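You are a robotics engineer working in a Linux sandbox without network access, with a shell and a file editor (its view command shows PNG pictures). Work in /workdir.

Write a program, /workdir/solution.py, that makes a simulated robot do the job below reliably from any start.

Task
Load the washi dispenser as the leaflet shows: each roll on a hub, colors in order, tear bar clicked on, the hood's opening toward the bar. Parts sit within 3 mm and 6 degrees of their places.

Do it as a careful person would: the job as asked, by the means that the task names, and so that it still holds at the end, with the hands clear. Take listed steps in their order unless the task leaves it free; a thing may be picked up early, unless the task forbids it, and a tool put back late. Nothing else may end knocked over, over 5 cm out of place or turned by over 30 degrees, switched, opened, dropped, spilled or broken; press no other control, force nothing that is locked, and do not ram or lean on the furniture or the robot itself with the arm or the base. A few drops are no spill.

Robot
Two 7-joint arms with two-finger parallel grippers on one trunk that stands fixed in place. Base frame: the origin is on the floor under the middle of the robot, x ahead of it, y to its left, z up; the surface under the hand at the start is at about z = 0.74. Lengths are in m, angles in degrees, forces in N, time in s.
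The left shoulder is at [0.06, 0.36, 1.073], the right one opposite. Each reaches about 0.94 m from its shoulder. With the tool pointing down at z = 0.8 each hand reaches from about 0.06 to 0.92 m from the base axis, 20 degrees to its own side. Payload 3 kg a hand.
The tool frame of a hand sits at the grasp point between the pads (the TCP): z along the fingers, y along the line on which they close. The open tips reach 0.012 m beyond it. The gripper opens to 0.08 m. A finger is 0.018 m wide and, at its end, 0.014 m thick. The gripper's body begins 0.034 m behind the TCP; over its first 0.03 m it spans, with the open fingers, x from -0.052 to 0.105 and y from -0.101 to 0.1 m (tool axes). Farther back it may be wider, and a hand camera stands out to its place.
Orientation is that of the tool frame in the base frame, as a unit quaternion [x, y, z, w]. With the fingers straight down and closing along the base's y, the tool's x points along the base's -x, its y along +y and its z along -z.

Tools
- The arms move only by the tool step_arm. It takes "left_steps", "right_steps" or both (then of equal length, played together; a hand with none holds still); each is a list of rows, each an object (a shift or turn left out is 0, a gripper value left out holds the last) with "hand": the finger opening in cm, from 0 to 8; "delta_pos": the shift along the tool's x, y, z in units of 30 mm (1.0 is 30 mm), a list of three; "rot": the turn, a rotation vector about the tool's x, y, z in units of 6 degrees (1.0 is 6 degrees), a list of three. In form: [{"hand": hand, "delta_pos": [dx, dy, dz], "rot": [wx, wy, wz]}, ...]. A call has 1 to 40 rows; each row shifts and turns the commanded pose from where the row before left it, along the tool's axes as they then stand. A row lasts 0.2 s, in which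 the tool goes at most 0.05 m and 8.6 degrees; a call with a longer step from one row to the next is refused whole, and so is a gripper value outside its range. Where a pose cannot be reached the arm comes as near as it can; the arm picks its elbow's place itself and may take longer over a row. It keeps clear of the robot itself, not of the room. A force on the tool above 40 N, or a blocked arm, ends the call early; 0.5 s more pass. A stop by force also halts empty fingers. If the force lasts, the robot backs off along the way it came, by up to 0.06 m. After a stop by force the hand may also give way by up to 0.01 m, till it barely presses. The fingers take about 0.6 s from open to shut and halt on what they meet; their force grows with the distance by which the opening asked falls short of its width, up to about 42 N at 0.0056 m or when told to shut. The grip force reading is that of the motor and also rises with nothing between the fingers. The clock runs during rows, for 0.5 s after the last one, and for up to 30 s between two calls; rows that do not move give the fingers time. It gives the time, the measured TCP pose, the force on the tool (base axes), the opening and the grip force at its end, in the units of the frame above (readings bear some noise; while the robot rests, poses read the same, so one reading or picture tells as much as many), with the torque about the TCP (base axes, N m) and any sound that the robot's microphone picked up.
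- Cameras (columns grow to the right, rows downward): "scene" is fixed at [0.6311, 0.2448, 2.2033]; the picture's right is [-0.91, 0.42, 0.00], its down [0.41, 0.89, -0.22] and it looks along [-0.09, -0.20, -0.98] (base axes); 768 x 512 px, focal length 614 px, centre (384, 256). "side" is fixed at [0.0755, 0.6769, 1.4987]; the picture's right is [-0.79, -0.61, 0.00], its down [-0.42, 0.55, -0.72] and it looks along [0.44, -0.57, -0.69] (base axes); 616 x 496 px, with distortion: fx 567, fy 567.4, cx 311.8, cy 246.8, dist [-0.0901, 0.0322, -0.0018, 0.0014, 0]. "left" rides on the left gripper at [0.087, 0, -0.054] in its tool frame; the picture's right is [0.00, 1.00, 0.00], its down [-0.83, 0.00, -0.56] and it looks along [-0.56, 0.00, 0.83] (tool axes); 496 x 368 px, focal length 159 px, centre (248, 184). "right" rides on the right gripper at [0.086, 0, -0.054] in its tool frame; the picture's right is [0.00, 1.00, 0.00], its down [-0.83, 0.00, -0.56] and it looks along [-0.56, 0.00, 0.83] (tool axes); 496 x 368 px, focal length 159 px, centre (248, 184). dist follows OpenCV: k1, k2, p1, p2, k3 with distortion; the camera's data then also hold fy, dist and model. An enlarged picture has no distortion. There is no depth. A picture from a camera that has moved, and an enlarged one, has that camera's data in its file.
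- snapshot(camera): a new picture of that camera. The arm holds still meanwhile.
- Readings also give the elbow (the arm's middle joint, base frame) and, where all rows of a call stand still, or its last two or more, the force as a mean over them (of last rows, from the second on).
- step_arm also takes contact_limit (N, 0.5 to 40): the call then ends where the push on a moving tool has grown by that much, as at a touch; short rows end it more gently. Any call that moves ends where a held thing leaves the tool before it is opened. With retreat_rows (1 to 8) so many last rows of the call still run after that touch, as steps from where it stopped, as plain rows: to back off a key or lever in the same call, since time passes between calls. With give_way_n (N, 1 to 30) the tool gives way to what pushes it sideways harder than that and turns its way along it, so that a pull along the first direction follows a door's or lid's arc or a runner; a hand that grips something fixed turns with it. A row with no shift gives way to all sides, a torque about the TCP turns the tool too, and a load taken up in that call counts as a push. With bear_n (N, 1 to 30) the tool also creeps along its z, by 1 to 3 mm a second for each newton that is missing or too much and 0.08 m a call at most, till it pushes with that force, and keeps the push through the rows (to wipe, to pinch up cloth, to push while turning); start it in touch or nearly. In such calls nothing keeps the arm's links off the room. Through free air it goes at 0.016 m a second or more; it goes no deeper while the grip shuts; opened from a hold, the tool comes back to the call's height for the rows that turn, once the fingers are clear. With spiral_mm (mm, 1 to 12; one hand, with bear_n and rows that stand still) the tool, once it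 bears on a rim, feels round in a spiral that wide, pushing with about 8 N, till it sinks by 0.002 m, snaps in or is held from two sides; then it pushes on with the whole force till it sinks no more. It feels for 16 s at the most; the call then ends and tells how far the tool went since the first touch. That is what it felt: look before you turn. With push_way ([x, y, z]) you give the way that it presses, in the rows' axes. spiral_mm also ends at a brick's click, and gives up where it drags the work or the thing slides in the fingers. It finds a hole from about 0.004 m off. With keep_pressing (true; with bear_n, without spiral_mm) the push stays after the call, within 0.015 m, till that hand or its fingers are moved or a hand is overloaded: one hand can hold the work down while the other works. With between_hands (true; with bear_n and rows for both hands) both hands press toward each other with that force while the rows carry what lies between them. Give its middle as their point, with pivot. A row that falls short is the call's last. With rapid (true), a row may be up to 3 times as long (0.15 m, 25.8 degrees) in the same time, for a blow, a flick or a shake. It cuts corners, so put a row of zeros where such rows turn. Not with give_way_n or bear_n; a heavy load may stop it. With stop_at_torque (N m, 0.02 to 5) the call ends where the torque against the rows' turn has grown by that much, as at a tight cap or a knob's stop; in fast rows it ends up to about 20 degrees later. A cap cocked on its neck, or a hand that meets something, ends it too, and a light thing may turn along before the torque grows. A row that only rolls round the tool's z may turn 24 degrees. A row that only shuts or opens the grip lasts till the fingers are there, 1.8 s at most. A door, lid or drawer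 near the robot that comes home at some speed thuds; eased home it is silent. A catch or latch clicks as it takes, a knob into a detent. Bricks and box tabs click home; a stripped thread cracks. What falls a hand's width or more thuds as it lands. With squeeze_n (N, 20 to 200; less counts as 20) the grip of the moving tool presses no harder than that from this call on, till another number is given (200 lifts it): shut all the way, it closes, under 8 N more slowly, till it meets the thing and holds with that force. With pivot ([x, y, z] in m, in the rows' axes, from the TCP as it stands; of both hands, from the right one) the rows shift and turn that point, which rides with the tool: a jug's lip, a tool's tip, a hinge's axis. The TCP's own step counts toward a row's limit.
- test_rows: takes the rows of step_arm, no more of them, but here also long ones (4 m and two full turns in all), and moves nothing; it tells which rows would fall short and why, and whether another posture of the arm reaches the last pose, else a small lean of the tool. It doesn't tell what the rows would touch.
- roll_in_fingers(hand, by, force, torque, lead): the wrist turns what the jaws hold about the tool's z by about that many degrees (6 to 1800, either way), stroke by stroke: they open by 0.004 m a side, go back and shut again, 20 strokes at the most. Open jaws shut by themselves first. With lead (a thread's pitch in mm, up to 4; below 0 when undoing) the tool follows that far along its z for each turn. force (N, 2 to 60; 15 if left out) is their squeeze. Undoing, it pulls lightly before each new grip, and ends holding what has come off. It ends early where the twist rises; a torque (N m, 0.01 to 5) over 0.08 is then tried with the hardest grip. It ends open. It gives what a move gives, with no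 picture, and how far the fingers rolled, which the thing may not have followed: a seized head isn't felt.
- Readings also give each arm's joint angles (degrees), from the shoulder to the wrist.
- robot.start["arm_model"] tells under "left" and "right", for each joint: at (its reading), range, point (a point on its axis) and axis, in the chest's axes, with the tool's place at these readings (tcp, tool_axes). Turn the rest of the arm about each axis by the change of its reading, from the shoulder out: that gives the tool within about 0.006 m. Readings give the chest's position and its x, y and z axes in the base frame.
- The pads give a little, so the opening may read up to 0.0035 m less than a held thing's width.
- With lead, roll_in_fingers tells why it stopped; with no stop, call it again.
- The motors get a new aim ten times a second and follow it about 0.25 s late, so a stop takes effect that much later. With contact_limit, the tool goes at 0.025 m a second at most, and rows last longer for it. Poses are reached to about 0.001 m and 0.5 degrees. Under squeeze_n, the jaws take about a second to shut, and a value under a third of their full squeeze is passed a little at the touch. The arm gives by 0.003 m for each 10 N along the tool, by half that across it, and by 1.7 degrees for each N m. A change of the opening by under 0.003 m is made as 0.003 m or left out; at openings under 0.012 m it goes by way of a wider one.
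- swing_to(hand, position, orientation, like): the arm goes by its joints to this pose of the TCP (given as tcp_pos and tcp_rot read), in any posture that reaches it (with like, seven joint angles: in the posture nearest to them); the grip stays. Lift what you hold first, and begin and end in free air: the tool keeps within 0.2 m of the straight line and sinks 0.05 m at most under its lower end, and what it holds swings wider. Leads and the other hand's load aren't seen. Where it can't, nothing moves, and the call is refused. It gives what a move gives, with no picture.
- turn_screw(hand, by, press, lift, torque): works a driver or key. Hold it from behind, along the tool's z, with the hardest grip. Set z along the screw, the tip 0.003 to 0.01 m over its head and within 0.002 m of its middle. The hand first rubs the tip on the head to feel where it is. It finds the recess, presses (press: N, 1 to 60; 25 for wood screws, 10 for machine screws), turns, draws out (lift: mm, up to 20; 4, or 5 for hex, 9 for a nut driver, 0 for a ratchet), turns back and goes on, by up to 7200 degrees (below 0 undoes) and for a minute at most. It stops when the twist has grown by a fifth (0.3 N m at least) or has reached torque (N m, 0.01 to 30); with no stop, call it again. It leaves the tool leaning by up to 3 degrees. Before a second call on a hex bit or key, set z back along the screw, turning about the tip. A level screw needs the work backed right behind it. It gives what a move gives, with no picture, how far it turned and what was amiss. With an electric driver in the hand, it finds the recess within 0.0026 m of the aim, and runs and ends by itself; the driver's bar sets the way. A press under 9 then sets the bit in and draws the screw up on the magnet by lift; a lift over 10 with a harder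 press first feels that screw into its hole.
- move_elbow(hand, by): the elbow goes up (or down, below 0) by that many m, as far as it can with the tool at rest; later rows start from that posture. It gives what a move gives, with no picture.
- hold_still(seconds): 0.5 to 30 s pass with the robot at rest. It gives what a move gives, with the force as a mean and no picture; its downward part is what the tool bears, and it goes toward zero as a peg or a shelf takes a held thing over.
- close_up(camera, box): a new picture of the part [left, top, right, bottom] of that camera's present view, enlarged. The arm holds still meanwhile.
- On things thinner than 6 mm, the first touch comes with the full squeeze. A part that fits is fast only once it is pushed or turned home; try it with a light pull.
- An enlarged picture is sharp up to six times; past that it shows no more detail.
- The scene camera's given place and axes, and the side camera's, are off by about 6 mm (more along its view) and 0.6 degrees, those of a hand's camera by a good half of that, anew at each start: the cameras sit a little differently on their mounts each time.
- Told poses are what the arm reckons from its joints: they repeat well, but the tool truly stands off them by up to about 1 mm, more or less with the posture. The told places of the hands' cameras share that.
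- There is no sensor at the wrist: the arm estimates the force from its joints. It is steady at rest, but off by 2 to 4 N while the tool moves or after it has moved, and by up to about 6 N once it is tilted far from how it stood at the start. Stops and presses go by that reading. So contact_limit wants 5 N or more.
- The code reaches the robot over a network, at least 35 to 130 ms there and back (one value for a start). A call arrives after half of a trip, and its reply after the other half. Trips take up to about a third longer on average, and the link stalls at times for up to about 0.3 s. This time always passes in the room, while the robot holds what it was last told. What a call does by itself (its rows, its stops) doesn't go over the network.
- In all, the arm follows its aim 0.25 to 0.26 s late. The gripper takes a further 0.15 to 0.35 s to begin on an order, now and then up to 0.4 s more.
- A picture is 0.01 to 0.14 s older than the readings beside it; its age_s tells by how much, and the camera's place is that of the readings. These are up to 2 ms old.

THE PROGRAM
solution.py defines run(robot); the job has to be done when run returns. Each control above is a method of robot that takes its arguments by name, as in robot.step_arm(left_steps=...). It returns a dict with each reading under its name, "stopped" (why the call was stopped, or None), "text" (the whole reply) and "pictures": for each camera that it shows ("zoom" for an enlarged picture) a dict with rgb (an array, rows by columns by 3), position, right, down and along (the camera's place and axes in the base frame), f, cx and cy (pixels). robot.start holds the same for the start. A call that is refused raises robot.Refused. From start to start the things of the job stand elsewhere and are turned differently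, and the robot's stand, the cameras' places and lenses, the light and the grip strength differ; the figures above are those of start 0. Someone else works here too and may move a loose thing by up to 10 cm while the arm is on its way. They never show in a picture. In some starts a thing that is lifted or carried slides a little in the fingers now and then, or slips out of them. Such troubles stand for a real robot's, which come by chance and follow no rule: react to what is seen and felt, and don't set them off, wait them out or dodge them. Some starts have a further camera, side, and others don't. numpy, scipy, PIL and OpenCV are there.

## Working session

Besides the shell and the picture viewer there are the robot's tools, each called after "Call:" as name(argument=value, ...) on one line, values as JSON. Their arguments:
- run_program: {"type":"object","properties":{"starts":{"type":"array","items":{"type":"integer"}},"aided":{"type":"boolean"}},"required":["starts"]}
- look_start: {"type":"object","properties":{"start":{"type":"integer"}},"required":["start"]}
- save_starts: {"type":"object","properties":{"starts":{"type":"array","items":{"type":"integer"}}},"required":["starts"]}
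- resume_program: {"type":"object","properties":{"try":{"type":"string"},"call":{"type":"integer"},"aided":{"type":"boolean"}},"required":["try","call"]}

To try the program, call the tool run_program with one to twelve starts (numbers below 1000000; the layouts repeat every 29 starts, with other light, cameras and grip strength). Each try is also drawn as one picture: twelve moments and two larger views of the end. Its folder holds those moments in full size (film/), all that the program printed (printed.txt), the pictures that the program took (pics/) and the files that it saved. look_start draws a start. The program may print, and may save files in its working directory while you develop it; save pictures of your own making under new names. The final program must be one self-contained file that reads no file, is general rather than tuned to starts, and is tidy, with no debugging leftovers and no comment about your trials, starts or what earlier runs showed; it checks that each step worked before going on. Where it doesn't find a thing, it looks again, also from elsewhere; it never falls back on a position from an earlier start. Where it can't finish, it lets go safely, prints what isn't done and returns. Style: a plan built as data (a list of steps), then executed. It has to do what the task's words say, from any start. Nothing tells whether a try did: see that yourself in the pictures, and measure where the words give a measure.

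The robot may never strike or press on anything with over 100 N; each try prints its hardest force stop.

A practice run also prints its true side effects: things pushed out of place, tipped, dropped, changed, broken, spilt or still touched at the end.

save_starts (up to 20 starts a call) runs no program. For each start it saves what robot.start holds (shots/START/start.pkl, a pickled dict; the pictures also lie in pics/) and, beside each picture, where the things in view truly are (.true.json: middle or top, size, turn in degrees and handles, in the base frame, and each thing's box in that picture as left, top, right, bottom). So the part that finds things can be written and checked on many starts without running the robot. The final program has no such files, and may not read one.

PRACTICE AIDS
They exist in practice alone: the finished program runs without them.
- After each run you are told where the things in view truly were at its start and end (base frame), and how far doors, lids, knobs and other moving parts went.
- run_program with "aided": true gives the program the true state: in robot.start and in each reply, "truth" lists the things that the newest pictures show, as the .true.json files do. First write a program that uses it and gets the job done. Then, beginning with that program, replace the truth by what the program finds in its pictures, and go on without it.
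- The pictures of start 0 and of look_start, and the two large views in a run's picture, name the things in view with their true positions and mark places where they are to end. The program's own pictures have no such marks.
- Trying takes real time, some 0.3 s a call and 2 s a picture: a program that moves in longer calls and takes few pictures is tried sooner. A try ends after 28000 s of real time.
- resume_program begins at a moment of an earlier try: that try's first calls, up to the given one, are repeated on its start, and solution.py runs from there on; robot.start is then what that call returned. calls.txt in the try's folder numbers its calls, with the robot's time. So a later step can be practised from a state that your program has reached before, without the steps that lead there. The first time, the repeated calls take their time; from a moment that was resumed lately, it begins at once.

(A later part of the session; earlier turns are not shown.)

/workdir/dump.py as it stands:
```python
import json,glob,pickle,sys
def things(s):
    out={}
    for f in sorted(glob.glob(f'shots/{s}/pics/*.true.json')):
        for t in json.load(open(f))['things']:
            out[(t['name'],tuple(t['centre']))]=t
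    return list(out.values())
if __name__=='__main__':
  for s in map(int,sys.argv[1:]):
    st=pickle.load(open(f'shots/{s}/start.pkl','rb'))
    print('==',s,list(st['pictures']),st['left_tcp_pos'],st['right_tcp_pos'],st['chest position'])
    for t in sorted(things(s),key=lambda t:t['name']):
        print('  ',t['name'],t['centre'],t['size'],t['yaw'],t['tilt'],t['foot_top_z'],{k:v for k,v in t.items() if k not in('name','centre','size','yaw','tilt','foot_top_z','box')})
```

View /tmp/m0.png

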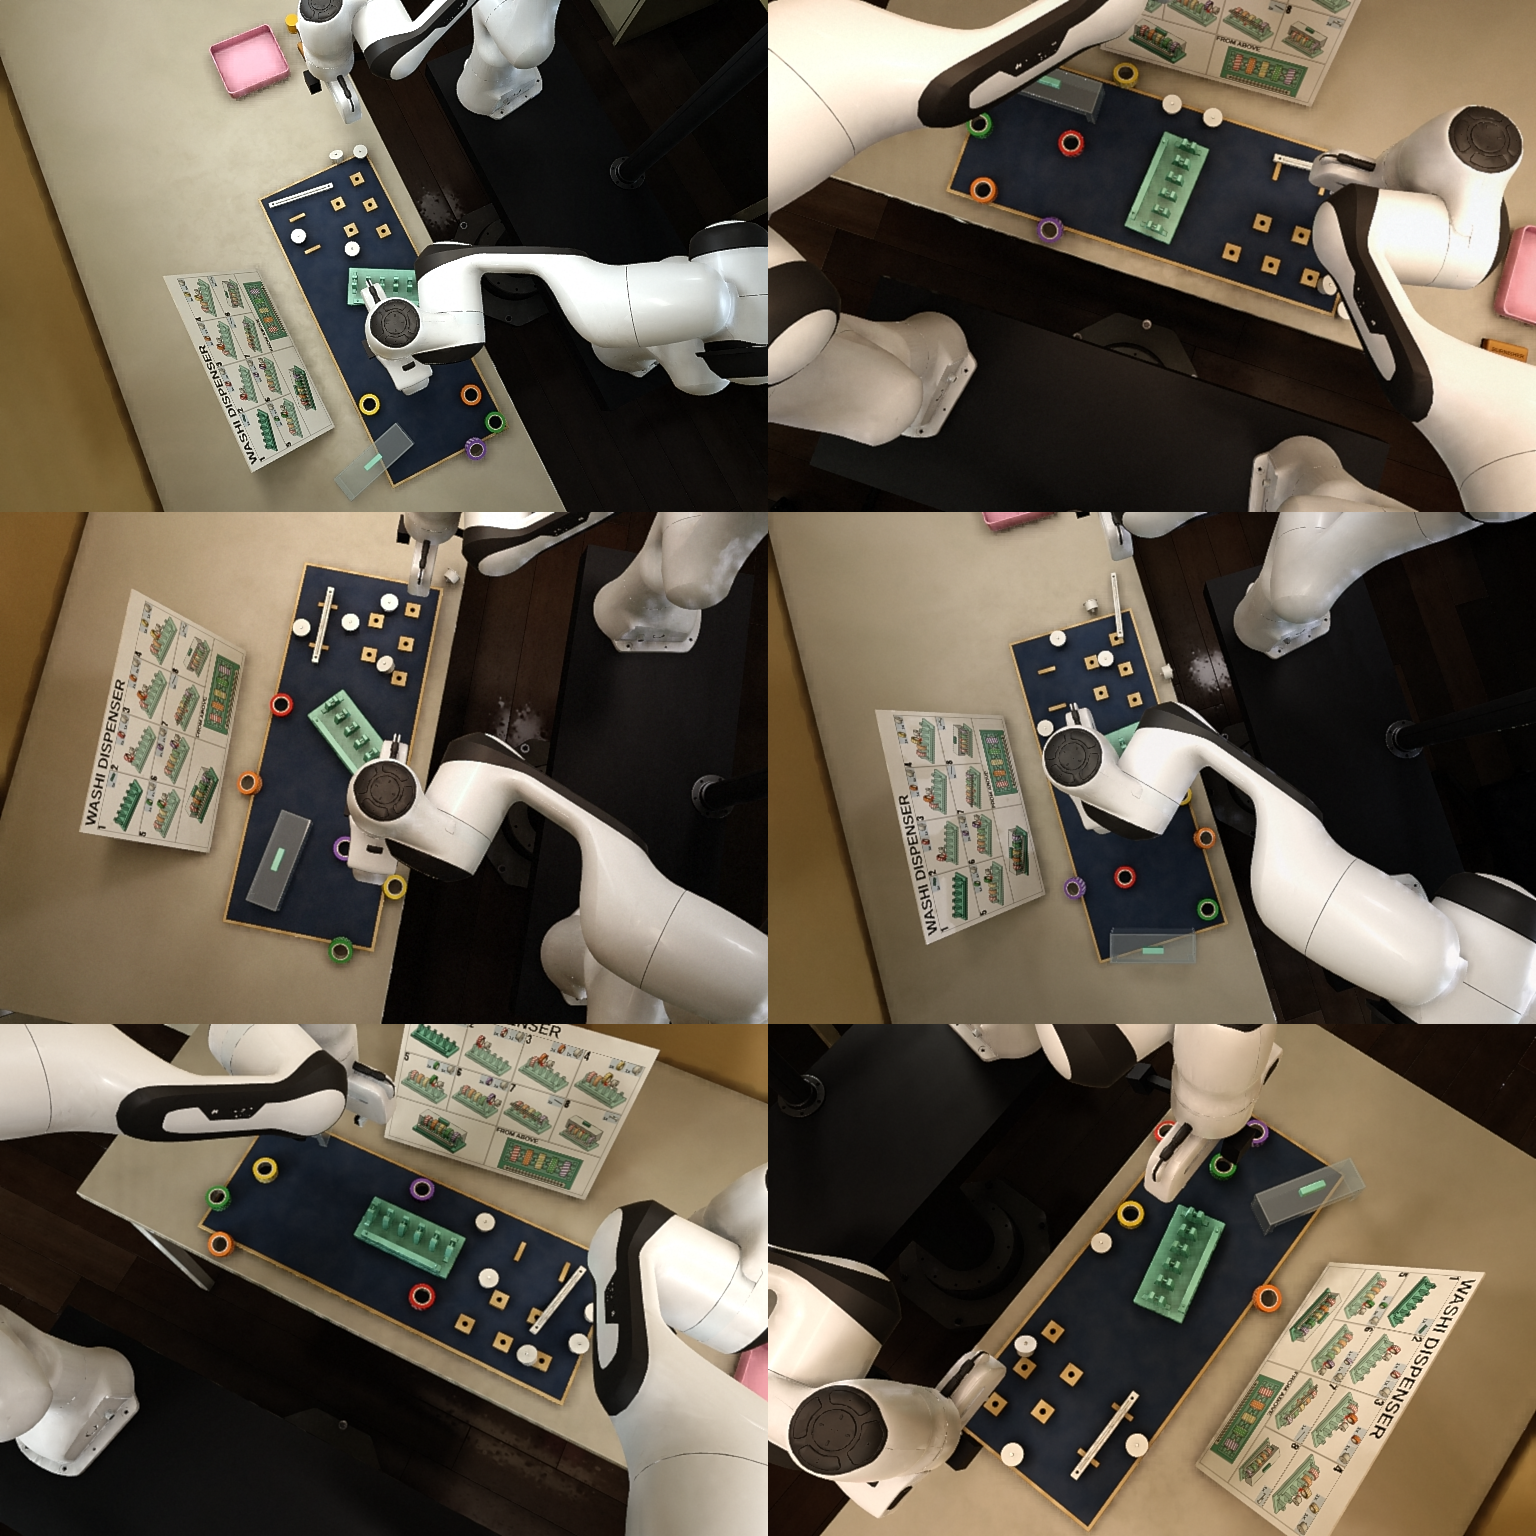

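```bash
cd /workdir; python3 - <<'E'
from dump import things
import pickle
for s in range(29):
    T=things(s)
    st=pickle.load(open(f'shots/{s}/start.pkl','rb'))
    g=lambda n:[t for t in T if t['name']==n]
    f=lambda t:f"({t['centre'][0]:.2f},{t['centre'][1]:.2f},z{t['centre'][2]*1000-740:.0f},t{t['tilt']})"
    fy=lambda t:f"({t['centre'][0]:.2f},{t['centre'][1]:.2f},z{t['centre'][2]*1000-740:.0f},y{t['yaw']:.0f},t{t['tilt']})"
    print(s,len(st['pictures']),'board',*map(fy,g('dispenser board')),'base',*map(fy,g('dispenser base')),'hood',*map(fy,g('dispenser hood')),'bar',*map(fy,g('tear bar')))
    print('    hubs',*map(f,g('tape hub')))
    print('    rolls',*[f(t) for t in T if 'roll' in t['name']], set(t['name'] for t in T)-{'dispenser board','dispenser base','dispenser hood','tear bar','tape hub','wide washi roll','dispenser leaflet','burnisher'})
E
```

```text
0 4 board (0.55,0.05,z9,y-89,t0) base (0.51,0.01,z33,y153,t0) hood (0.70,0.36,z43,y16,t5) bar (0.61,-0.29,z15,y174,t0)
    hubs (0.52,0.22,z23,t0) (0.43,-0.33,z23,t0) (0.66,-0.19,z23,t0) (0.55,-0.11,z23,t0) (0.49,-0.34,z14,t31)
    rolls (0.45,0.15,z17,t0) (0.44,0.32,z17,t0) (0.66,0.24,z17,t0) (0.42,0.40,z17,t0) (0.49,0.43,z16,t21) set()
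1 4 board (0.50,0.05,z9,y-90,t0) base (0.48,0.04,z33,y175,t0) hood (0.59,0.29,z45,y-90,t0) bar (0.60,-0.22,z20,y-85,t3)
    hubs (0.63,0.07,z23,t0) (0.53,-0.27,z23,t0) (0.37,-0.34,z14,t0) (0.63,-0.01,z23,t0) (0.40,-0.29,z23,t31)
    rolls (0.51,0.23,z17,t0) (0.37,0.36,z17,t0) (0.67,0.18,z13,t14) (0.49,0.41,z17,t0) (0.34,0.22,z15,t18) set()
2 4 board (0.60,0.05,z9,y-90,t0) base (0.57,0.03,z33,y138,t0) hood (0.66,0.29,z45,y81,t0) bar (0.68,-0.20,z23,y-90,t0)
    hubs (0.44,-0.35,z15,t79) (0.62,-0.21,z23,t0) (0.56,-0.27,z23,t0) (0.53,-0.13,z23,t31) (0.72,-0.18,z23,t0)
    rolls (0.73,-0.01,z17,t0) (0.76,0.16,z15,t20) (0.43,0.30,z13,t14) (0.51,0.44,z15,t19) (0.54,0.25,z17,t0) set()
3 4 board (0.50,-0.10,z9,y-90,t0) base (0.47,-0.16,z33,y-174,t0) hood (0.52,0.27,z45,y163,t0) bar (0.38,-0.49,z16,y-100,t7)
    hubs (0.62,-0.26,z23,t0) (0.53,-0.45,z23,t0) (0.44,-0.51,z15,t79) (0.32,-0.31,z14,t90) (0.44,-0.37,z23,t0)
    rolls (0.54,0.11,z17,t0) (0.34,0.08,z16,t21) (0.37,-0.03,z17,t0) (0.39,0.23,z17,t0) (0.66,0.10,z16,t21) set()
4 4 board (0.56,-0.02,z9,y-90,t0) base (0.57,-0.02,z33,y-90,t0) hood (0.68,0.31,z44,y-79,t7) bar (0.58,-0.32,z22,y-14,t4)
    hubs (0.65,-0.14,z23,t0) (0.52,-0.38,z23,t0) (0.46,-0.31,z23,t31) (0.56,-0.19,z23,t0) (0.58,-0.39,z23,t0)
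    rolls (0.47,-0.09,z17,t0) (0.39,0.29,z14,t15) (0.57,0.30,z17,t0) (0.47,0.35,z17,t0) (0.67,0.00,z17,t0) set()
5 4 board (0.60,0.10,z9,y-90,t0) base (0.61,0.16,z33,y103,t0) hood (0.72,0.39,z45,y59,t0) bar (0.68,-0.14,z23,y-90,t0)
    hubs (0.48,0.10,z23,t0) (0.73,-0.13,z23,t0) (0.48,-0.30,z14,t0) (0.49,-0.11,z23,t31) (0.58,-0.26,z23,t0)
    rolls (0.44,0.35,z15,t18) (0.76,0.20,z14,t15) (0.48,0.18,z17,t0) (0.56,0.35,z17,t0) (0.57,0.44,z17,t0) set()
6 4 board (0.58,-0.01,z9,y-89,t0) base (0.61,0.03,z33,y-79,t0) hood (0.67,0.23,z45,y-89,t0) bar (0.64,-0.32,z22,y-122,t5)
    hubs (0.67,-0.19,z23,t0) (0.52,-0.39,z23,t0) (0.48,-0.29,z23,t31) (0.60,-0.18,z23,t0) (0.46,-0.24,z23,t31)
    rolls (0.46,-0.11,z17,t0) (0.46,0.20,z17,t0) (0.47,0.01,z17,t0) (0.58,0.35,z17,t0) (0.50,0.33,z17,t0) set()
7 4 board (0.62,0.01,z9,y-90,t0) base (0.56,0.03,z33,y130,t0) hood (0.74,0.34,z44,y-21,t6) bar (0.70,-0.23,z23,y-90,t0)
    hubs (0.49,-0.20,z23,t0) (0.50,-0.40,z15,t79) (0.65,-0.31,z23,t0) (0.60,-0.12,z23,t0) (0.53,-0.27,z23,t0)
    rolls (0.70,0.01,z17,t0) (0.52,0.25,z17,t0) (0.55,0.39,z17,t0) (0.60,0.20,z17,t0) (0.46,0.35,z14,t15) set()
8 4 board (0.60,-0.10,z9,y-90,t0) base (0.52,-0.17,z33,y-170,t0) hood (0.57,0.30,z42,y-174,t9) bar (0.68,-0.38,z23,y81,t0)
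    hubs (0.77,-0.28,z14,t31) (0.54,-0.48,z23,t0) (0.52,-0.37,z23,t0) (0.45,-0.34,z23,t0) (0.62,-0.47,z23,t0)
    rolls (0.61,0.06,z17,t0) (0.47,-0.02,z17,t0) (0.46,0.13,z17,t0) (0.72,-0.02,z17,t0) (0.44,0.26,z14,t16) set()
9 4 board (0.39,0.01,z9,y-90,t0) base (0.40,0.01,z33,y-90,t0) hood (0.44,0.19,z45,y-7,t0) bar (0.47,-0.23,z23,y-90,t0)
    hubs (0.24,-0.27,z23,t0) (0.36,-0.32,z23,t0) (0.53,-0.27,z23,t0) (0.25,0.00,z23,t0) (0.31,-0.26,z23,t31)
    rolls (0.54,0.04,z15,t19) (0.52,-0.08,z17,t0) (0.40,0.31,z17,t0) (0.28,0.09,z17,t0) (0.25,0.35,z17,t0) set()
10 4 board (0.60,0.04,z9,y-90,t0) base (0.62,0.02,z33,y171,t0) hood (0.69,0.28,z45,y-90,t0) bar (0.74,-0.27,z15,y-118,t0)
    hubs (0.57,-0.10,z23,t0) (0.50,-0.32,z23,t0) (0.58,-0.32,z23,t0) (0.45,0.10,z23,t0) (0.61,-0.23,z23,t0)
    rolls (0.45,0.03,z17,t0) (0.48,0.23,z17,t0) (0.56,0.34,z17,t0) (0.60,0.24,z17,t0) (0.63,0.41,z17,t0) set()
11 4 board (0.56,0.01,z9,y-89,t0) base (0.57,0.01,z33,y-89,t0) hood (0.71,0.35,z43,y153,t7) bar (0.65,-0.23,z23,y-89,t0)
    hubs (0.43,-0.16,z23,t31) (0.43,-0.37,z23,t0) (0.69,-0.29,z23,t0) (0.43,-0.01,z23,t0) (0.60,-0.25,z23,t0)
    rolls (0.70,-0.01,z17,t0) (0.49,0.36,z17,t0) (0.54,0.25,z17,t0) (0.45,0.06,z17,t0) (0.68,0.10,z17,t0) set()
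12 4 board (0.65,-0.11,z9,y-90,t0) base (0.59,-0.05,z33,y-175,t0) hood (0.76,0.09,z45,y79,t0) bar (0.73,-0.35,z23,y-90,t0)
    hubs (0.84,-0.14,z15,t79) (0.53,-0.39,z23,t0) (0.69,-0.34,z23,t0) (0.47,-0.24,z15,t79) (0.66,-0.40,z23,t0)
    rolls (0.76,-0.07,z17,t0) (0.55,-0.14,z17,t0) (0.67,0.21,z17,t0) (0.49,0.22,z14,t18) (0.52,0.12,z17,t0) set()
13 4 board (0.60,0.05,z9,y-90,t0) base (0.56,0.04,z33,y-76,t0) hood (0.71,0.32,z45,y-77,t0) bar (0.64,-0.28,z15,y-170,t0)
    hubs (0.77,-0.21,z14,t31) (0.46,-0.30,z23,t0) (0.63,-0.21,z23,t0) (0.73,-0.03,z23,t0) (0.51,-0.22,z23,t0)
    rolls (0.44,0.21,z15,t19) (0.74,0.16,z17,t0) (0.61,0.26,z17,t0) (0.44,0.34,z15,t19) (0.59,0.43,z17,t0) set()
14 4 board (0.50,0.05,z9,y-90,t0) base (0.51,0.05,z33,y-90,t0) hood (0.56,0.22,z45,y171,t0) bar (0.59,-0.18,z23,y-99,t0)
    hubs (0.39,0.06,z23,t0) (0.53,-0.27,z23,t0) (0.36,-0.27,z23,t0) (0.63,-0.04,z23,t0) (0.37,-0.36,z15,t79)
    rolls (0.37,0.44,z15,t18) (0.37,0.21,z17,t0) (0.51,0.32,z17,t0) (0.67,0.35,z13,t14) (0.49,0.41,z17,t0) set()
15 4 board (0.50,0.10,z9,y-90,t0) base (0.54,0.17,z33,y165,t0) hood (0.59,0.41,z45,y-130,t0) bar (0.50,-0.27,z15,y-7,t0)
    hubs (0.62,-0.01,z23,t0) (0.38,-0.14,z23,t0) (0.36,-0.31,z15,t79) (0.52,-0.01,z23,t0) (0.57,-0.16,z23,t31)
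    rolls (0.38,0.09,z17,t0) (0.34,0.02,z15,t20) (0.34,0.39,z14,t16) (0.34,0.23,z14,t17) (0.43,0.49,z15,t20) set()
16 4 board (0.66,0.09,z9,y-89,t0) base (0.62,0.04,z33,y9,t0) hood (0.74,0.34,z45,y-89,t0) bar (0.76,-0.20,z23,y-126,t0)
    hubs (0.70,-0.07,z23,t0) (0.66,-0.26,z23,t0) (0.57,-0.27,z23,t0) (0.81,-0.03,z23,t0) (0.67,-0.17,z23,t31)
    rolls (0.49,0.41,z13,t14) (0.62,0.41,z17,t0) (0.66,0.31,z17,t0) (0.54,0.16,z17,t0) (0.49,0.24,z13,t14) set()
17 4 board (0.60,0.00,z9,y-90,t0) base (0.65,-0.02,z33,y77,t0) hood (0.74,0.25,z45,y-80,t0) bar (0.66,-0.27,z15,y29,t90)
    hubs (0.47,-0.14,z23,t31) (0.52,-0.27,z23,t31) (0.55,-0.36,z23,t0) (0.77,-0.17,z14,t31) (0.47,-0.34,z23,t0)
    rolls (0.45,0.39,z14,t15) (0.48,-0.02,z17,t0) (0.58,0.17,z17,t0) (0.54,0.25,z17,t0) (0.64,0.30,z17,t0) set()
18 4 board (0.65,0.10,z9,y-90,t0) base (0.63,0.08,z33,y-47,t0) hood (0.77,0.42,z44,y18,t7) bar (0.79,-0.17,z15,y-3,t0)
    hubs (0.62,-0.06,z23,t31) (0.59,-0.16,z23,t0) (0.51,-0.23,z23,t0) (0.73,-0.08,z23,t0) (0.62,-0.27,z23,t0)
    rolls (0.81,0.26,z13,t14) (0.61,0.40,z17,t0) (0.70,0.28,z17,t0) (0.56,0.48,z17,t0) (0.48,0.09,z13,t14) set()
19 4 board (0.70,-0.10,z9,y-90,t0) base (0.67,-0.16,z33,y21,t0) hood (0.84,0.21,z43,y-21,t5) bar (0.79,-0.45,z18,y-58,t5)
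    hubs (0.83,-0.32,z23,t0) (0.70,-0.40,z23,t31) (0.66,-0.46,z23,t0) (0.56,-0.01,z23,t0) (0.57,-0.44,z23,t31)
    rolls (0.86,0.03,z14,t17) (0.64,0.13,z17,t0) (0.53,0.18,z13,t14) (0.60,0.27,z17,t0) (0.76,0.04,z17,t0) set()
20 4 board (0.65,-0.05,z9,y-90,t0) base (0.66,-0.05,z33,y-90,t0) hood (0.72,0.21,z45,y102,t0) bar (0.51,-0.29,z15,y89,t0)
    hubs (0.54,-0.01,z23,t0) (0.66,-0.40,z23,t0) (0.59,-0.34,z23,t31) (0.55,-0.09,z23,t0) (0.75,-0.31,z23,t31)
    rolls (0.63,0.29,z17,t0) (0.56,0.18,z17,t0) (0.77,-0.02,z17,t0) (0.49,0.32,z14,t15) (0.49,0.09,z14,t16) set()
21 4 board (0.50,0.05,z9,y-90,t0) base (0.41,0.05,z33,y170,t0) hood (0.66,0.31,z44,y-87,t14) bar (0.64,-0.25,z15,y64,t0)
    hubs (0.41,-0.04,z23,t0) (0.53,-0.22,z23,t0) (0.42,-0.36,z14,t0) (0.62,-0.12,z23,t0) (0.48,-0.29,z23,t0)
    rolls (0.62,0.05,z17,t0) (0.34,0.37,z15,t20) (0.41,0.32,z17,t0) (0.47,0.40,z17,t0) (0.41,0.24,z17,t0) set()
22 4 board (0.70,0.05,z9,y-90,t0) base (0.71,0.01,z33,y27,t0) hood (0.79,0.37,z45,y-47,t0) bar (0.72,-0.23,z22,y15,t4)
    hubs (0.57,-0.02,z23,t0) (0.64,-0.36,z15,t79) (0.58,-0.32,z23,t0) (0.52,-0.22,z15,t79) (0.70,-0.32,z23,t0)
    rolls (0.66,0.33,z17,t0) (0.60,0.18,z17,t0) (0.56,0.09,z17,t0) (0.76,0.21,z17,t0) (0.54,0.42,z15,t18) set()
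23 4 board (0.66,-0.04,z9,y-91,t0) base (0.68,-0.08,z33,y-103,t0) hood (0.80,0.26,z43,y-152,t5) bar (0.80,-0.36,z15,y-49,t0)
    hubs (0.56,-0.17,z24,t79) (0.70,-0.39,z23,t0) (0.51,-0.35,z23,t0) (0.77,-0.24,z23,t0) (0.59,-0.28,z23,t0)
    rolls (0.65,0.23,z17,t0) (0.49,-0.12,z14,t16) (0.62,0.34,z15,t20) (0.52,0.13,z17,t0) (0.50,0.32,z14,t15) set()
24 4 board (0.65,0.10,z9,y-90,t0) base (0.59,0.04,z33,y173,t0) hood (0.73,0.37,z45,y-71,t0) bar (0.75,-0.24,z15,y44,t0)
    hubs (0.83,-0.10,z15,t79) (0.71,-0.14,z23,t0) (0.56,-0.18,z23,t0) (0.83,-0.01,z15,t79) (0.61,-0.27,z23,t0)
    rolls (0.78,0.05,z17,t0) (0.51,0.23,z17,t0) (0.55,0.47,z17,t0) (0.49,0.39,z14,t15) (0.71,0.15,z17,t0) set()
25 4 board (0.71,-0.15,z9,y-88,t0) base (0.68,-0.16,z33,y-90,t0) hood (0.78,0.06,z45,y153,t0) bar (0.82,-0.42,z22,y-111,t5)
    hubs (0.81,-0.21,z23,t0) (0.71,-0.47,z23,t0) (0.61,-0.44,z23,t0) (0.75,-0.31,z23,t0) (0.73,-0.41,z23,t0)
    rolls (0.57,0.08,z17,t0) (0.85,-0.10,z17,t0) (0.54,-0.11,z13,t14) (0.57,0.22,z17,t0) (0.55,-0.22,z14,t16) set()
26 4 board (0.71,0.05,z9,y-89,t0) base (0.65,0.08,z33,y15,t0) hood (0.84,0.37,z41,y-91,t3) bar (0.72,-0.31,z15,y-26,t0)
    hubs (0.79,0.01,z23,t0) (0.83,-0.23,z23,t0) (0.66,-0.20,z23,t0) (0.75,-0.07,z23,t0) (0.72,-0.22,z23,t31)
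    rolls (0.72,0.32,z17,t0) (0.82,0.23,z17,t0) (0.58,0.44,z14,t18) (0.54,0.21,z13,t14) (0.56,0.31,z17,t0) set()
27 4 board (0.60,0.05,z9,y-90,t0) base (0.61,0.05,z33,y-90,t0) hood (0.75,0.36,z43,y-163,t5) bar (0.65,-0.22,z22,y-62,t8)
    hubs (0.78,-0.14,z15,t79) (0.56,-0.29,z23,t0) (0.48,-0.36,z15,t79) (0.48,-0.03,z23,t0) (0.46,-0.19,z23,t0)
    rolls (0.49,0.41,z17,t0) (0.52,0.32,z17,t0) (0.64,0.21,z17,t0) (0.47,0.09,z17,t0) (0.71,0.12,z17,t0) set()
28 4 board (0.64,-0.07,z9,y-89,t0) base (0.65,-0.07,z33,y-89,t0) hood (0.78,0.29,z41,y138,t9) bar (0.76,-0.37,z15,y-78,t0)
    hubs (0.74,0.03,z23,t0) (0.54,-0.42,z23,t0) (0.67,-0.40,z23,t0) (0.63,-0.24,z23,t31) (0.51,-0.36,z23,t0)
    rolls (0.78,-0.07,z17,t0) (0.48,-0.09,z15,t20) (0.57,0.17,z17,t0) (0.52,0.27,z17,t0) (0.57,-0.14,z17,t0) set()
```

```bash
cd /workdir; mkdir -p dev; cat > dev/base.py <<'E'
import numpy as np, cv2, time
from scipy.spatial.transform import Rotation as Rot

def down_R(yaw_deg):
    """fingers down; tool x points along yaw+180"""
    return Rot.from_euler('z', yaw_deg, degrees=True).as_matrix() @ np.diag([-1., 1., -1.])

class Arm:
    def __init__(s, robot, side):
        s.r, s.side = robot, side
        s.take(robot.start)
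        s.p, s.R = s.mp.copy(), s.mR.copy()
    def take(s, rep):
        s.rep = rep
        s.mp = np.array(rep[s.side+'_tcp_pos'])
        s.mR = Rot.from_quat(rep[s.side+'_tcp_rot']).as_matrix()
        s.width = rep[s.side+'_width']
        s.force = np.array(rep[s.side+'_ft_force'])
    def rows(s, p, R, step=0.04, turn=8, hand=None):
        p = np.array(p, float)
        rv = Rot.from_matrix(s.R.T @ R).as_rotvec()
        n = max(1, int(np.ceil(max(np.linalg.norm(p-s.p)/step, np.degrees(np.linalg.norm(rv))/turn))))
        out = []
        Rc = s.R.copy()
        for i in range(n):
            row = {'delta_pos': list(Rc.T @ (p-s.p)/n/0.03), 'rot': list(np.degrees(rv)/n/6)}
            if hand is not None: row['hand'] = hand*100
            out.append(row)
            Rc = Rc @ Rot.from_rotvec(rv/n).as_matrix()
        return out
    def go(s, p, R=None, step=0.04, turn=8, hand=None, **kw):
        R = s.R if R is None else R
        rows = s.rows(p, R, step, turn, hand)
        for i in range(0, len(rows), 40):
            rep = s.r.step_arm(**{s.side+'_steps': rows[i:i+40]}, **kw)
            s.take(rep)
            if rep['stopped']: break
        if rep['stopped']:
            print('STOP', rep['stopped']); s.p, s.R = s.mp.copy(), s.mR.copy()
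        else:
            s.p, s.R = np.array(p, float), R
        return rep

def proj(c, P):
    d = np.asarray(P, float) - c['position']
    z = d @ c['along']
    return np.stack([c['cx'] + c['f']*(d @ c['right'])/z, c['cy'] + c['f']*(d @ c['down'])/z], -1)

def zoom_at(robot, cam, c, P, half):
    u, v = proj(c, P)
    H, W = c['rgb'].shape[:2]
    hw, hh = half, half*H/W
    u = np.clip(u, hw, W-hw); v = np.clip(v, hh, H-hh)
    return robot.close_up(camera=cam, box=[float(u-hw), float(v-hh), float(u+hw), float(v+hh)])
E
cat dev/base.py > solution.py; cat >> solution.py <<'E'

def run(robot):
    T = robot.start['truth']
    print(T)
    g = lambda n: [t for t in T if t['name']==n]
    L, Rr = Arm(robot,'left'), Arm(robot,'right')
    t=time.time()
    rep = L.go([0.45,0.55,1.1]); print(time.time()-t, rep['text'], list(rep['pictures']), list(rep))
    rep = Rr.go([0.45,-0.6,1.1])
    c = robot.snapshot(camera='scene')['pictures']['scene']
    lf = g('dispenser leaflet')[0]
    z = zoom_at(robot,'scene',c,lf['centre'],150); print(z['text'], {k:(v if k!='rgb' else v.shape) for k,v in z['pictures']['zoom'].items()})
    b = np.array(g('dispenser base')[0]['centre'])
    zoom_at(robot,'scene',c,b,64)
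    # look at the leaflet
    R = Rot.from_euler('y', -20, degrees=True).as_matrix() @ down_R(0)
    L.go([0.62,lf['centre'][1],1.05], R)
    c = robot.snapshot(camera='left')['pictures']['left']
    u,v = proj(c, lf['centre'])
    print(u,v)
    z=zoom_at(robot,'left',c,lf['centre'],150); print(z['text'], {k:(v if k!='rgb' else v.shape) for k,v in z['pictures']['zoom'].items()})
    for du in (-80,0,80):
        for dv in (-50,0,50):
            robot.close_up(camera='left', box=[u+du-45,v+dv-33,u+du+45,v+dv+33])
    for P,half in [(b,140),(np.array(g('tear bar')[0]['centre']),130)]+[(np.array(h['centre']),42) for h in g('tape hub')]:
        A = L if P[1]>-0.1 else Rr
        if A is Rr and L.p[1]<0.4: L.go([0.45,0.55,1.1], down_R(0))
        A.go([P[0]+0.03,P[1],0.92], down_R(0))
        c = robot.snapshot(camera=A.side)['pictures'][A.side]
        zoom_at(robot,A.side,c,P,half)
E
```

```text
(no output)
```

Call:
run_program(starts=[4], aided=true)

```text
start 4: the program ran to its end; ended at 29 s after 39 calls; force stops 0; side effects: none; picture: runs/003_start4/film.png
truly, at the start (base frame, m): dispenser base middle [0.568, -0.021, 0.773], turned -90.0 degrees; tape hub middle [0.654, -0.138, 0.763], turned 179.0 degrees; wide washi roll middle [0.471, -0.094, 0.757], turned -37.0 degrees; tape hub middle [0.515, -0.381, 0.763], turned 6.0 degrees; wide washi roll middle [0.393, 0.294, 0.754], turned 172.0 degrees; tape hub middle [0.455, -0.311, 0.763], turned -23.0 degrees; wide washi roll middle [0.566, 0.297, 0.757], turned -59.0 degrees; tape hub middle [0.555, -0.189, 0.763], turned 94.0 degrees; wide washi roll middle [0.472, 0.349, 0.757], turned 82.0 degrees; tape hub middle [0.581, -0.386, 0.763], turned 16.0 degrees; wide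 washi roll middle [0.666, 0.0, 0.757], turned -144.0 degrees; dispenser hood middle [0.678, 0.312, 0.784], turned -79.0 degrees; tear bar middle [0.579, -0.32, 0.762], turned -14.0 degrees; dispenser board middle [0.556, -0.021, 0.749], turned -90.0 degrees; dispenser leaflet middle [0.867, -0.073, 0.873], turned -83.0 degrees; burnisher middle [0.435, -0.69, 0.752], turned -86.0 degrees
truly, at the end (base frame, m): dispenser base middle [0.568, -0.021, 0.773], turned -90.0 degrees; tape hub middle [0.654, -0.138, 0.763], turned 179.0 degrees; wide washi roll middle [0.471, -0.094, 0.757], turned -37.0 degrees; tape hub middle [0.515, -0.381, 0.763], turned 6.0 degrees; wide washi roll middle [0.393, 0.294, 0.754], turned 172.0 degrees; tape hub middle [0.455, -0.311, 0.763], turned -23.0 degrees; wide washi roll middle [0.566, 0.297, 0.757], turned -59.0 degrees; tape hub middle [0.555, -0.189, 0.763], turned 94.0 degrees; wide washi roll middle [0.472, 0.349, 0.757], turned 82.0 degrees; tape hub middle [0.581, -0.386, 0.763], turned 16.0 degrees; wide washi roll middle [0.666, 0.0, 0.757], turned -144.0 degrees; dispenser hood middle [0.678, 0.312, 0.784], turned -79.0 degrees; tear bar middle [0.579, -0.32, 0.762], turned -14.0 degrees; caddy middle [0.585, -0.73, 0.757], turned -90.0 degrees; burnisher middle [0.435, -0.69, 0.752], turned -86.0 degrees; dispenser board middle [0.556, -0.021, 0.749], turned -90.0 degrees
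181, 0.06, 0.073], 'yaw': -79.0, 'tilt': 7, 'foot_top_z': [0.74, 0.829]}, {'name': 'tear bar', 'centre': [0.579, -0.32, 0.762], 'size': [0.164, 0.012, 0.013], 'yaw': -14.0, 'tilt': 4, 'foot_top_z': [0.749, 0.774]}, {'name': 'dispenser board', 'centre': [0.556, -0.021, 0.749], 'size': [0.76, 0.3, 0.018], 'yaw': -90.0, 'tilt': 0, 'foot_top_z': [0.74, 0.758]}, {'name': 'dispenser leaflet', 'centre': [0.867, -0.073, 0.873], 'size': [0.42, 0.193, 0.265], 'yaw': -83.0, 'tilt': 0, 'foot_top_z': [0.74, 1.005]}, {'name': 'burnisher', 'centre': [0.435, -0.69, 0.752], 'size': [0.075, 0.035, 0.024], 'yaw': -86.0, 'tilt': 0, 'foot_top_z': [0.74, 0.764]}]
1.3462879657745361 time_s: 3.0
left_tcp_pos: [0.4496, 0.5496, 1.1003]
left_tcp_rot: [0.0, 1.0, -0.003, 0.0]
left_ft_force: [1.5, -1.9, 0.1]
left_torque: [0.12, 0.12, -0.05]
left_width: 0.08
left_grasp_force: 0.1
left_joint angles: [-4.1, -22.5, -20.0, 136.4, -8.0, 65.2, -19.3]
left_elbow: [0.0092, 0.3851, 1.395]
right_tcp_pos: [0.5505, -0.3916, 1.0444]
right_tcp_rot: [-0.001, 1.0, 0.0, 0.0]
right_ft_force: [0.7, -0.4, -0.1]
right_torque: [-0.28, -0.01, 0.08]
right_width: 0.08
right_grasp_force: 0.1
right_joint angles: [-4.4, -7.8, 0.7, 131.8, 0.1, 56.1, -3.9]
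right_elbow: [0.0991, -0.3621, 1.397]
left joints allow a turn about the tool's z of: [230.0, -150.0]
chest position: [0.0, -0.0001, 1.0729]
chest axes: [[1.0, 0.0001, -0.0001], [-0.0001, 1.0, 0.0001], [0.0001, -0.0001, 1.0]] [] ['stopped', 'text', 'time_s', 'left_tcp_pos', 'left_tcp_rot', 'left_ft_force', 'left_torque', 'left_width', 'left_grasp_force', 'left_joint angles', 'left_elbow', 'right_tcp_pos', 'right_tcp_rot', 'right_ft_force', 'right_torque', 'right_width', 'right_grasp_force', 'right_joint angles', 'right_elbow', "left joints allow a turn about the tool's z of", 'chest position', 'chest axes', 'truth', 'pictures']
2.56 times; it has an f, cx and cy of its own {'position': array([ 0.1834, -0.167 ,  1.784 ]), 'right': array([ 0.4471, -0.8945,  0.    ]), 'down': array([-0.8555, -0.4275, -0.2923]), 'along': array([ 0.2614,  0.1307, -0.9563]), 'f': 1481.4, 'cx': 75.0, 'cy': 655.4, 'age_s': 0.096, 'rgb': (512, 768, 3)}
248.05943566750304 200.38392652886182
1.65 times; it has an f, cx and cy of its own {'position': array([ 0.5201, -0.0727,  1.0719]), 'right': array([-6.0e-04,  1.0e+00, -2.8e-03]), 'down': array([0.5839, 0.0027, 0.8118]), 'along': array([ 0.8118, -0.0011, -0.5839]), 'f': 262.5, 'cx': 247.8, 'cy': 156.9, 'age_s': 0.093, 'rgb': (368, 496, 3)}
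```

```bash
cd /workdir; ls -R runs/003_start4; cat runs/003_start4/calls.txt | cut -c1-200 | head -50
```

```text
runs/003_start4:
calls.txt
film
film.png
pics
printed.txt
solution.py

runs/003_start4/film:
00_0s.png
01_5s.png
02_5s.png
03_10s.png
04_10s.png
05_17s.png
06_17s.png
07_22s.png
08_22s.png
09_27s.png
10_27s.png
11_29s.png

runs/003_start4/pics:
000_left.json
000_left.png
000_right.json
000_right.png
000_scene.json
000_scene.png
000_side.json
000_side.png
003_scene.json
003_scene.png
004_zoom.json
004_zoom.png
005_zoom.json
005_zoom.png
007_left.json
007_left.png
008_zoom.json
008_zoom.png
010_zoom.json
010_zoom.png
011_zoom.json
011_zoom.png
012_zoom.json
012_zoom.png
013_zoom.json
013_zoom.png
014_zoom.json
014_zoom.png
015_zoom.json
015_zoom.png
016_zoom.json
016_zoom.png
017_zoom.json
017_zoom.png
018_zoom.json
018_zoom.png
020_left.json
020_left.png
021_zoom.json
021_zoom.png
025_right.json
025_right.png
026_zoom.json
026_zoom.png
029_right.json
029_right.png
030_zoom.json
030_zoom.png
032_right.json
032_right.png
033_zoom.json
033_zoom.png
035_right.json
035_right.png
036_zoom.json
036_zoom.png
039_right.json
039_right.png
040_zoom.json
040_zoom.png
042_right.json
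042_right.png
043_zoom.json
043_zoom.png
1 3.0 s step_arm
2 4.8 s step_arm
3 4.8 s snapshot
4 4.9 s close_up
5 5.0 s close_up
6 9.7 s step_arm
7 9.8 s snapshot
8 9.9 s close_up
9 9.9 s close_up
10 10.0 s close_up
11 10.1 s close_up
12 10.1 s close_up
13 10.2 s close_up
14 10.3 s close_up
15 10.3 s close_up
16 10.4 s close_up
17 10.5 s close_up
18 11.8 s step_arm
19 11.9 s snapshot
20 12.0 s close_up
21 16.5 s step_arm
22 19.1 s step_arm
23 19.2 s snapshot
24 19.2 s close_up
25 21.6 s step_arm
26 21.6 s snapshot
27 21.7 s close_up
28 24.4 s step_arm
29 24.5 s snapshot
30 24.6 s close_up
31 25.8 s step_arm
32 25.8 s snapshot
33 25.9 s close_up
34 27.3 s step_arm
35 27.3 s snapshot
36 27.4 s close_up
37 29.0 s step_arm
38 29.0 s snapshot
39 29.1 s close_up
```

```bash
cd /workdir; cat > mont.py <<'E'
import cv2,sys,numpy as np,glob
def mont(files,out,cols=3,w=496,label=True):
    ims=[]
    for f in files:
        i=cv2.imread(f); i=cv2.resize(i,(w,int(w*368/496)),interpolation=cv2.INTER_CUBIC if w>=i.shape[1] else cv2.INTER_AREA)
        if label: cv2.putText(i,f.split('/')[-1][:-4],(3,14),0,0.45,(0,255,255),1)
        ims.append(i)
    while len(ims)%cols: ims.append(np.zeros_like(ims[0]))
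    cv2.imwrite(out,np.vstack([np.hstack(ims[i:i+cols]) for i in range(0,len(ims),cols)]))
if __name__=='__main__':
    mont(sys.argv[4:],sys.argv[1],int(sys.argv[2]),int(sys.argv[3]))
E
P=runs/003_start4/pics; python3 mont.py /tmp/a.png 3 496 $P/{010,013,016,011,014,017,012,015,018}_zoom.png; python3 mont.py /tmp/b.png 3 496 $P/{021,026,030,033,036,040,043,005}_zoom.png $P/020_left.png
```

```text
(no output)
```

View /tmp/a.png

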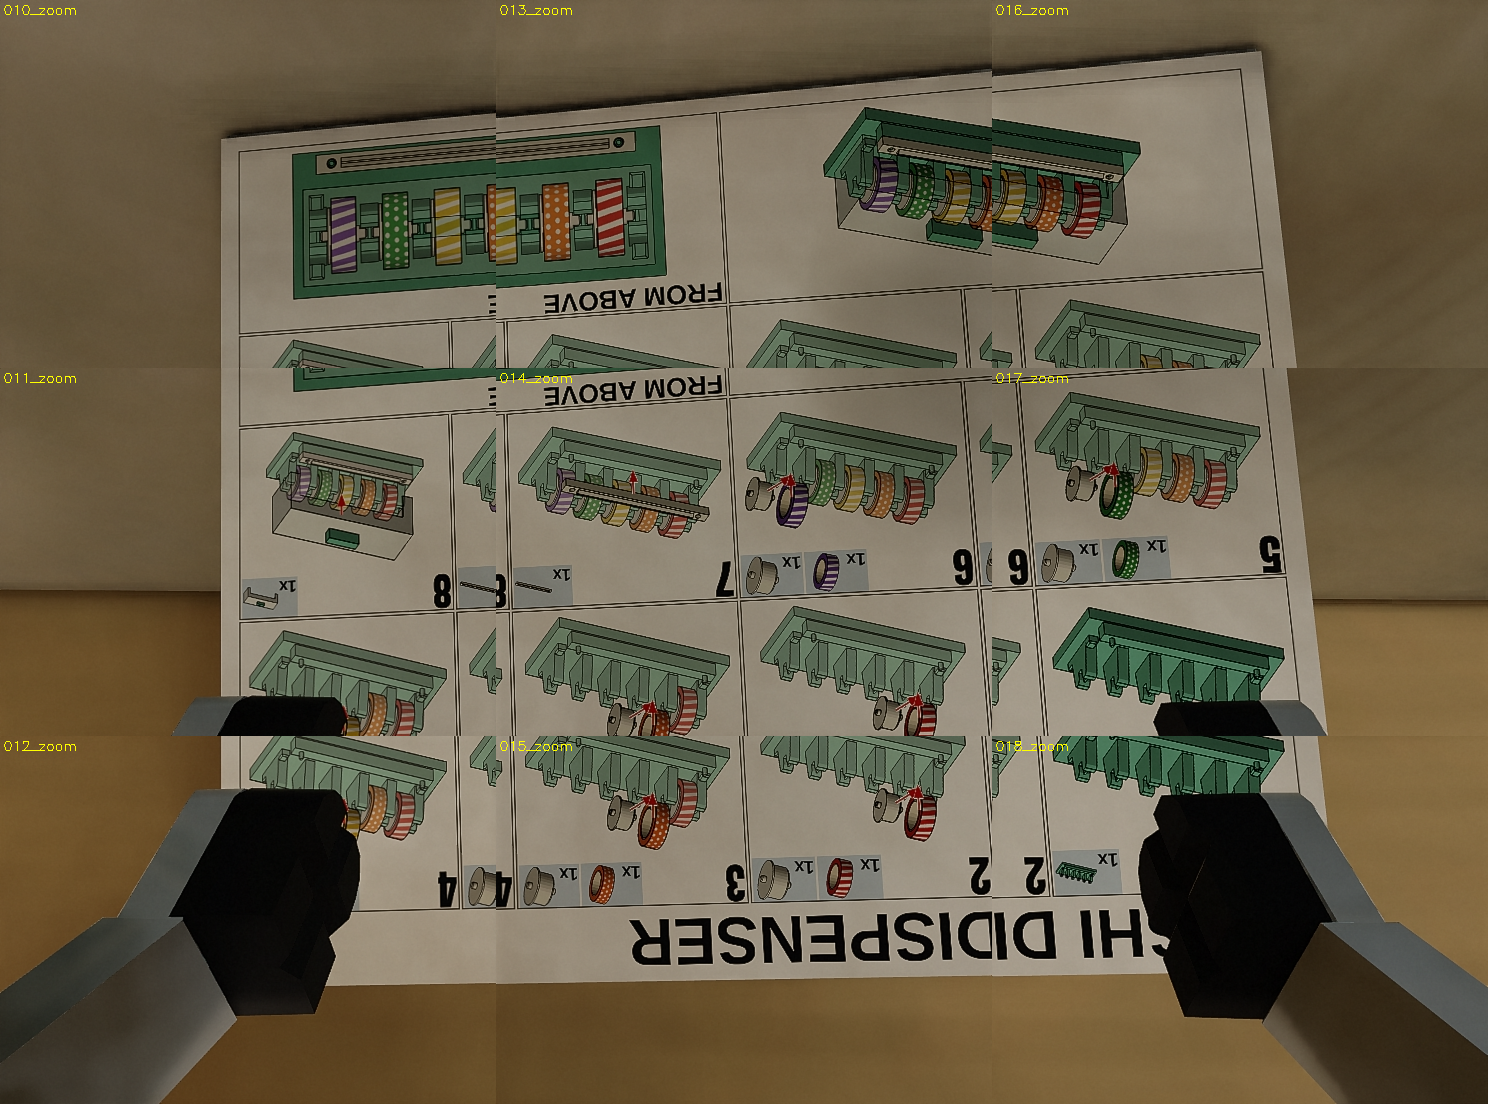

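View /tmp/b.png

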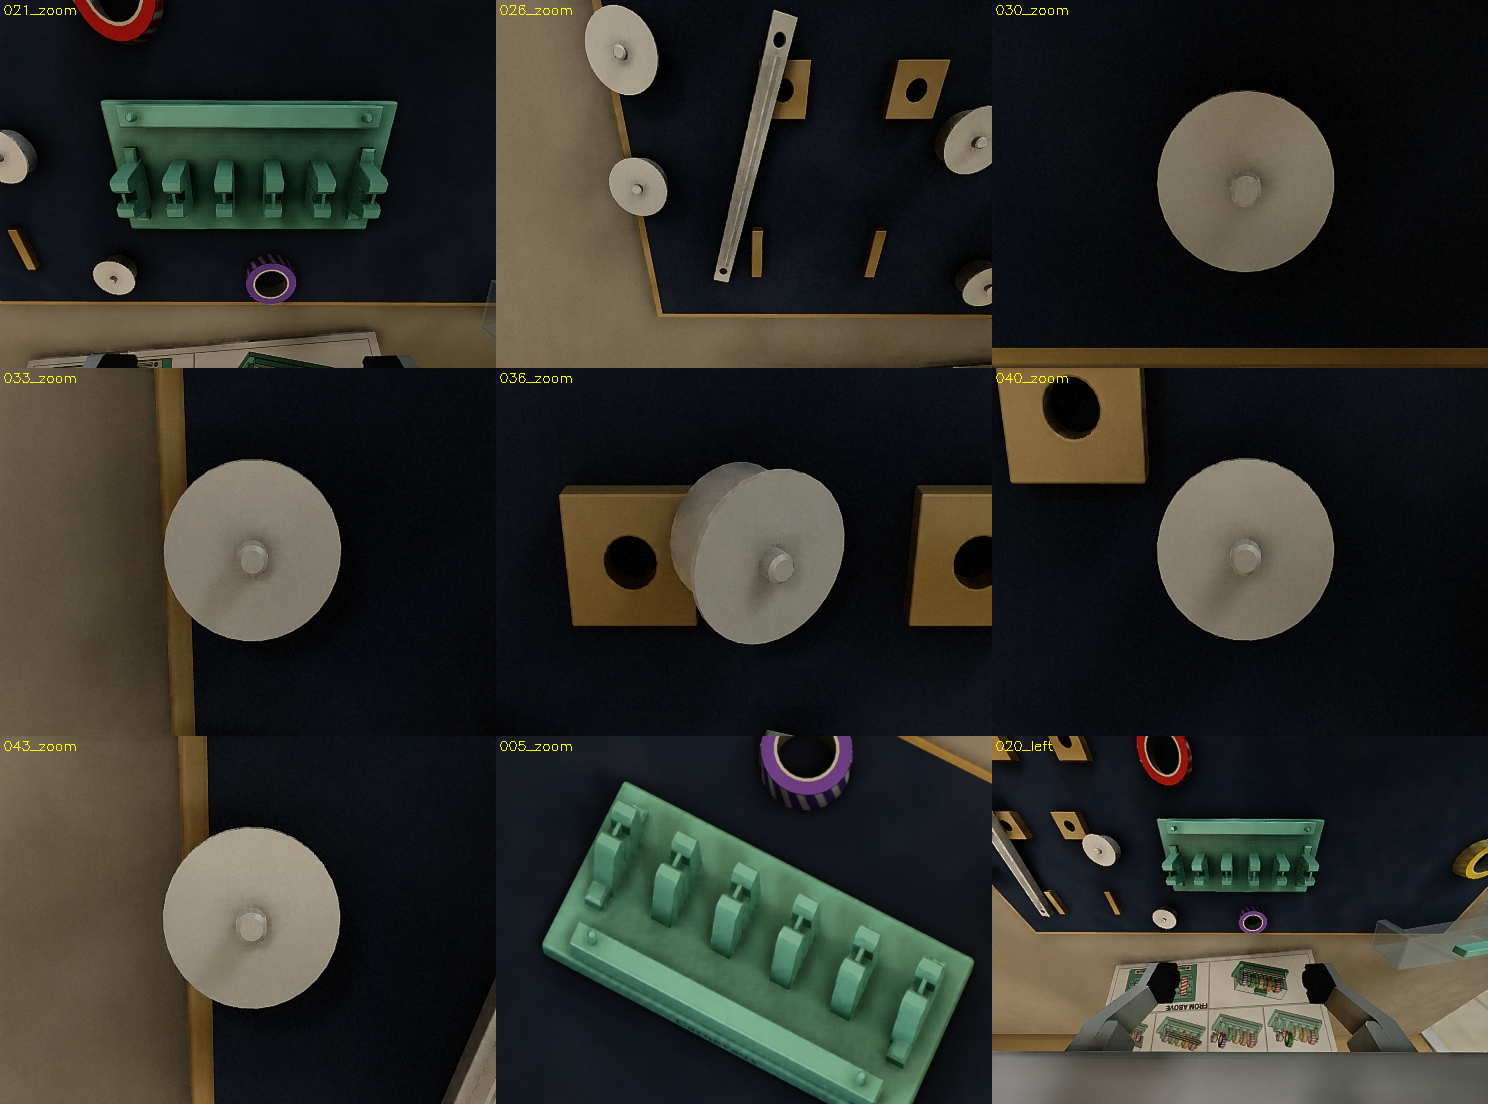

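```bash
cd /workdir; cat >> dev/base.py <<'E'

CAM_P = np.array([0.0866, 0, -0.054]); CAM_A = np.array([-0.5607,0,0.828])
def view_pose(P, dist, az, el):
    """camera looks at P from dist, heading az (deg), looking down by el (deg)"""
    R = Rot.from_euler('z', az, degrees=True).as_matrix() @ Rot.from_euler('y', -(55.9-el), degrees=True).as_matrix() @ np.diag([-1.,1,-1])
    cam = np.asarray(P) - dist*(R@CAM_A)
    return cam - R@CAM_P, R
def box_pic(robot, side, P, half_m):
    c = robot.snapshot(camera=side)['pictures'][side]
    d = (np.asarray(P)-c['position'])@c['along']
    return c, zoom_at(robot, side, c, P, max(20, half_m*c['f']/d))
E
cat dev/base.py > solution.py; cat >> solution.py <<'E'

def run(robot):
    T = robot.start['truth']
    g = lambda n: [t for t in T if t['name']==n]
    L, Rr = Arm(robot,'left'), Arm(robot,'right')
    Rr.go([0.45,-0.6,1.1])
    lf = g('dispenser leaflet')[0]
    b = np.array(g('dispenser base')[0]['centre'])
    R = Rot.from_euler('y', -5, degrees=True).as_matrix() @ down_R(0)
    L.go([0.74,lf['centre'][1],1.02], R)
    c = robot.snapshot(camera='left')['pictures']['left']
    for y in (-0.16,-0.08,0,0.08,0.16):
        for dx,dz in ((-0.07,-0.095),(-0.02,-0.03),(0.02,0.03)):
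            zoom_at(robot,'left',c,np.array(lf['centre'])+[dx,y,dz],41)
    L.go([0.55,0,1.05], down_R(0))
    for az,el,dist in [(0,89,0.2),(0,56,0.2),(0,30,0.22),(-80,40,0.25),(-45,40,0.22)]:
        p,R = view_pose(b,dist,az,el)
        L.go(p,R); print(az,el,L.mp-p)
        c,z=box_pic(robot,'left',b,0.11)
        for y in (-0.07,0,0.07): zoom_at(robot,'left',c,b+[0,y,0.0],41)
    h = np.array(g('dispenser hood')[0]['centre'])
    L.go([0.55,0.2,1.05], down_R(0))
    for az,el,dist in [(0,89,0.22),(0,56,0.22),(0,25,0.25),(70,30,0.25),(-45,40,0.25)]:
        p,R = view_pose(h,dist,az,el)
        L.go(p,R); print(az,el,L.mp-p)
        c,z=box_pic(robot,'left',h,0.11)
E
```

```text
(no output)
```

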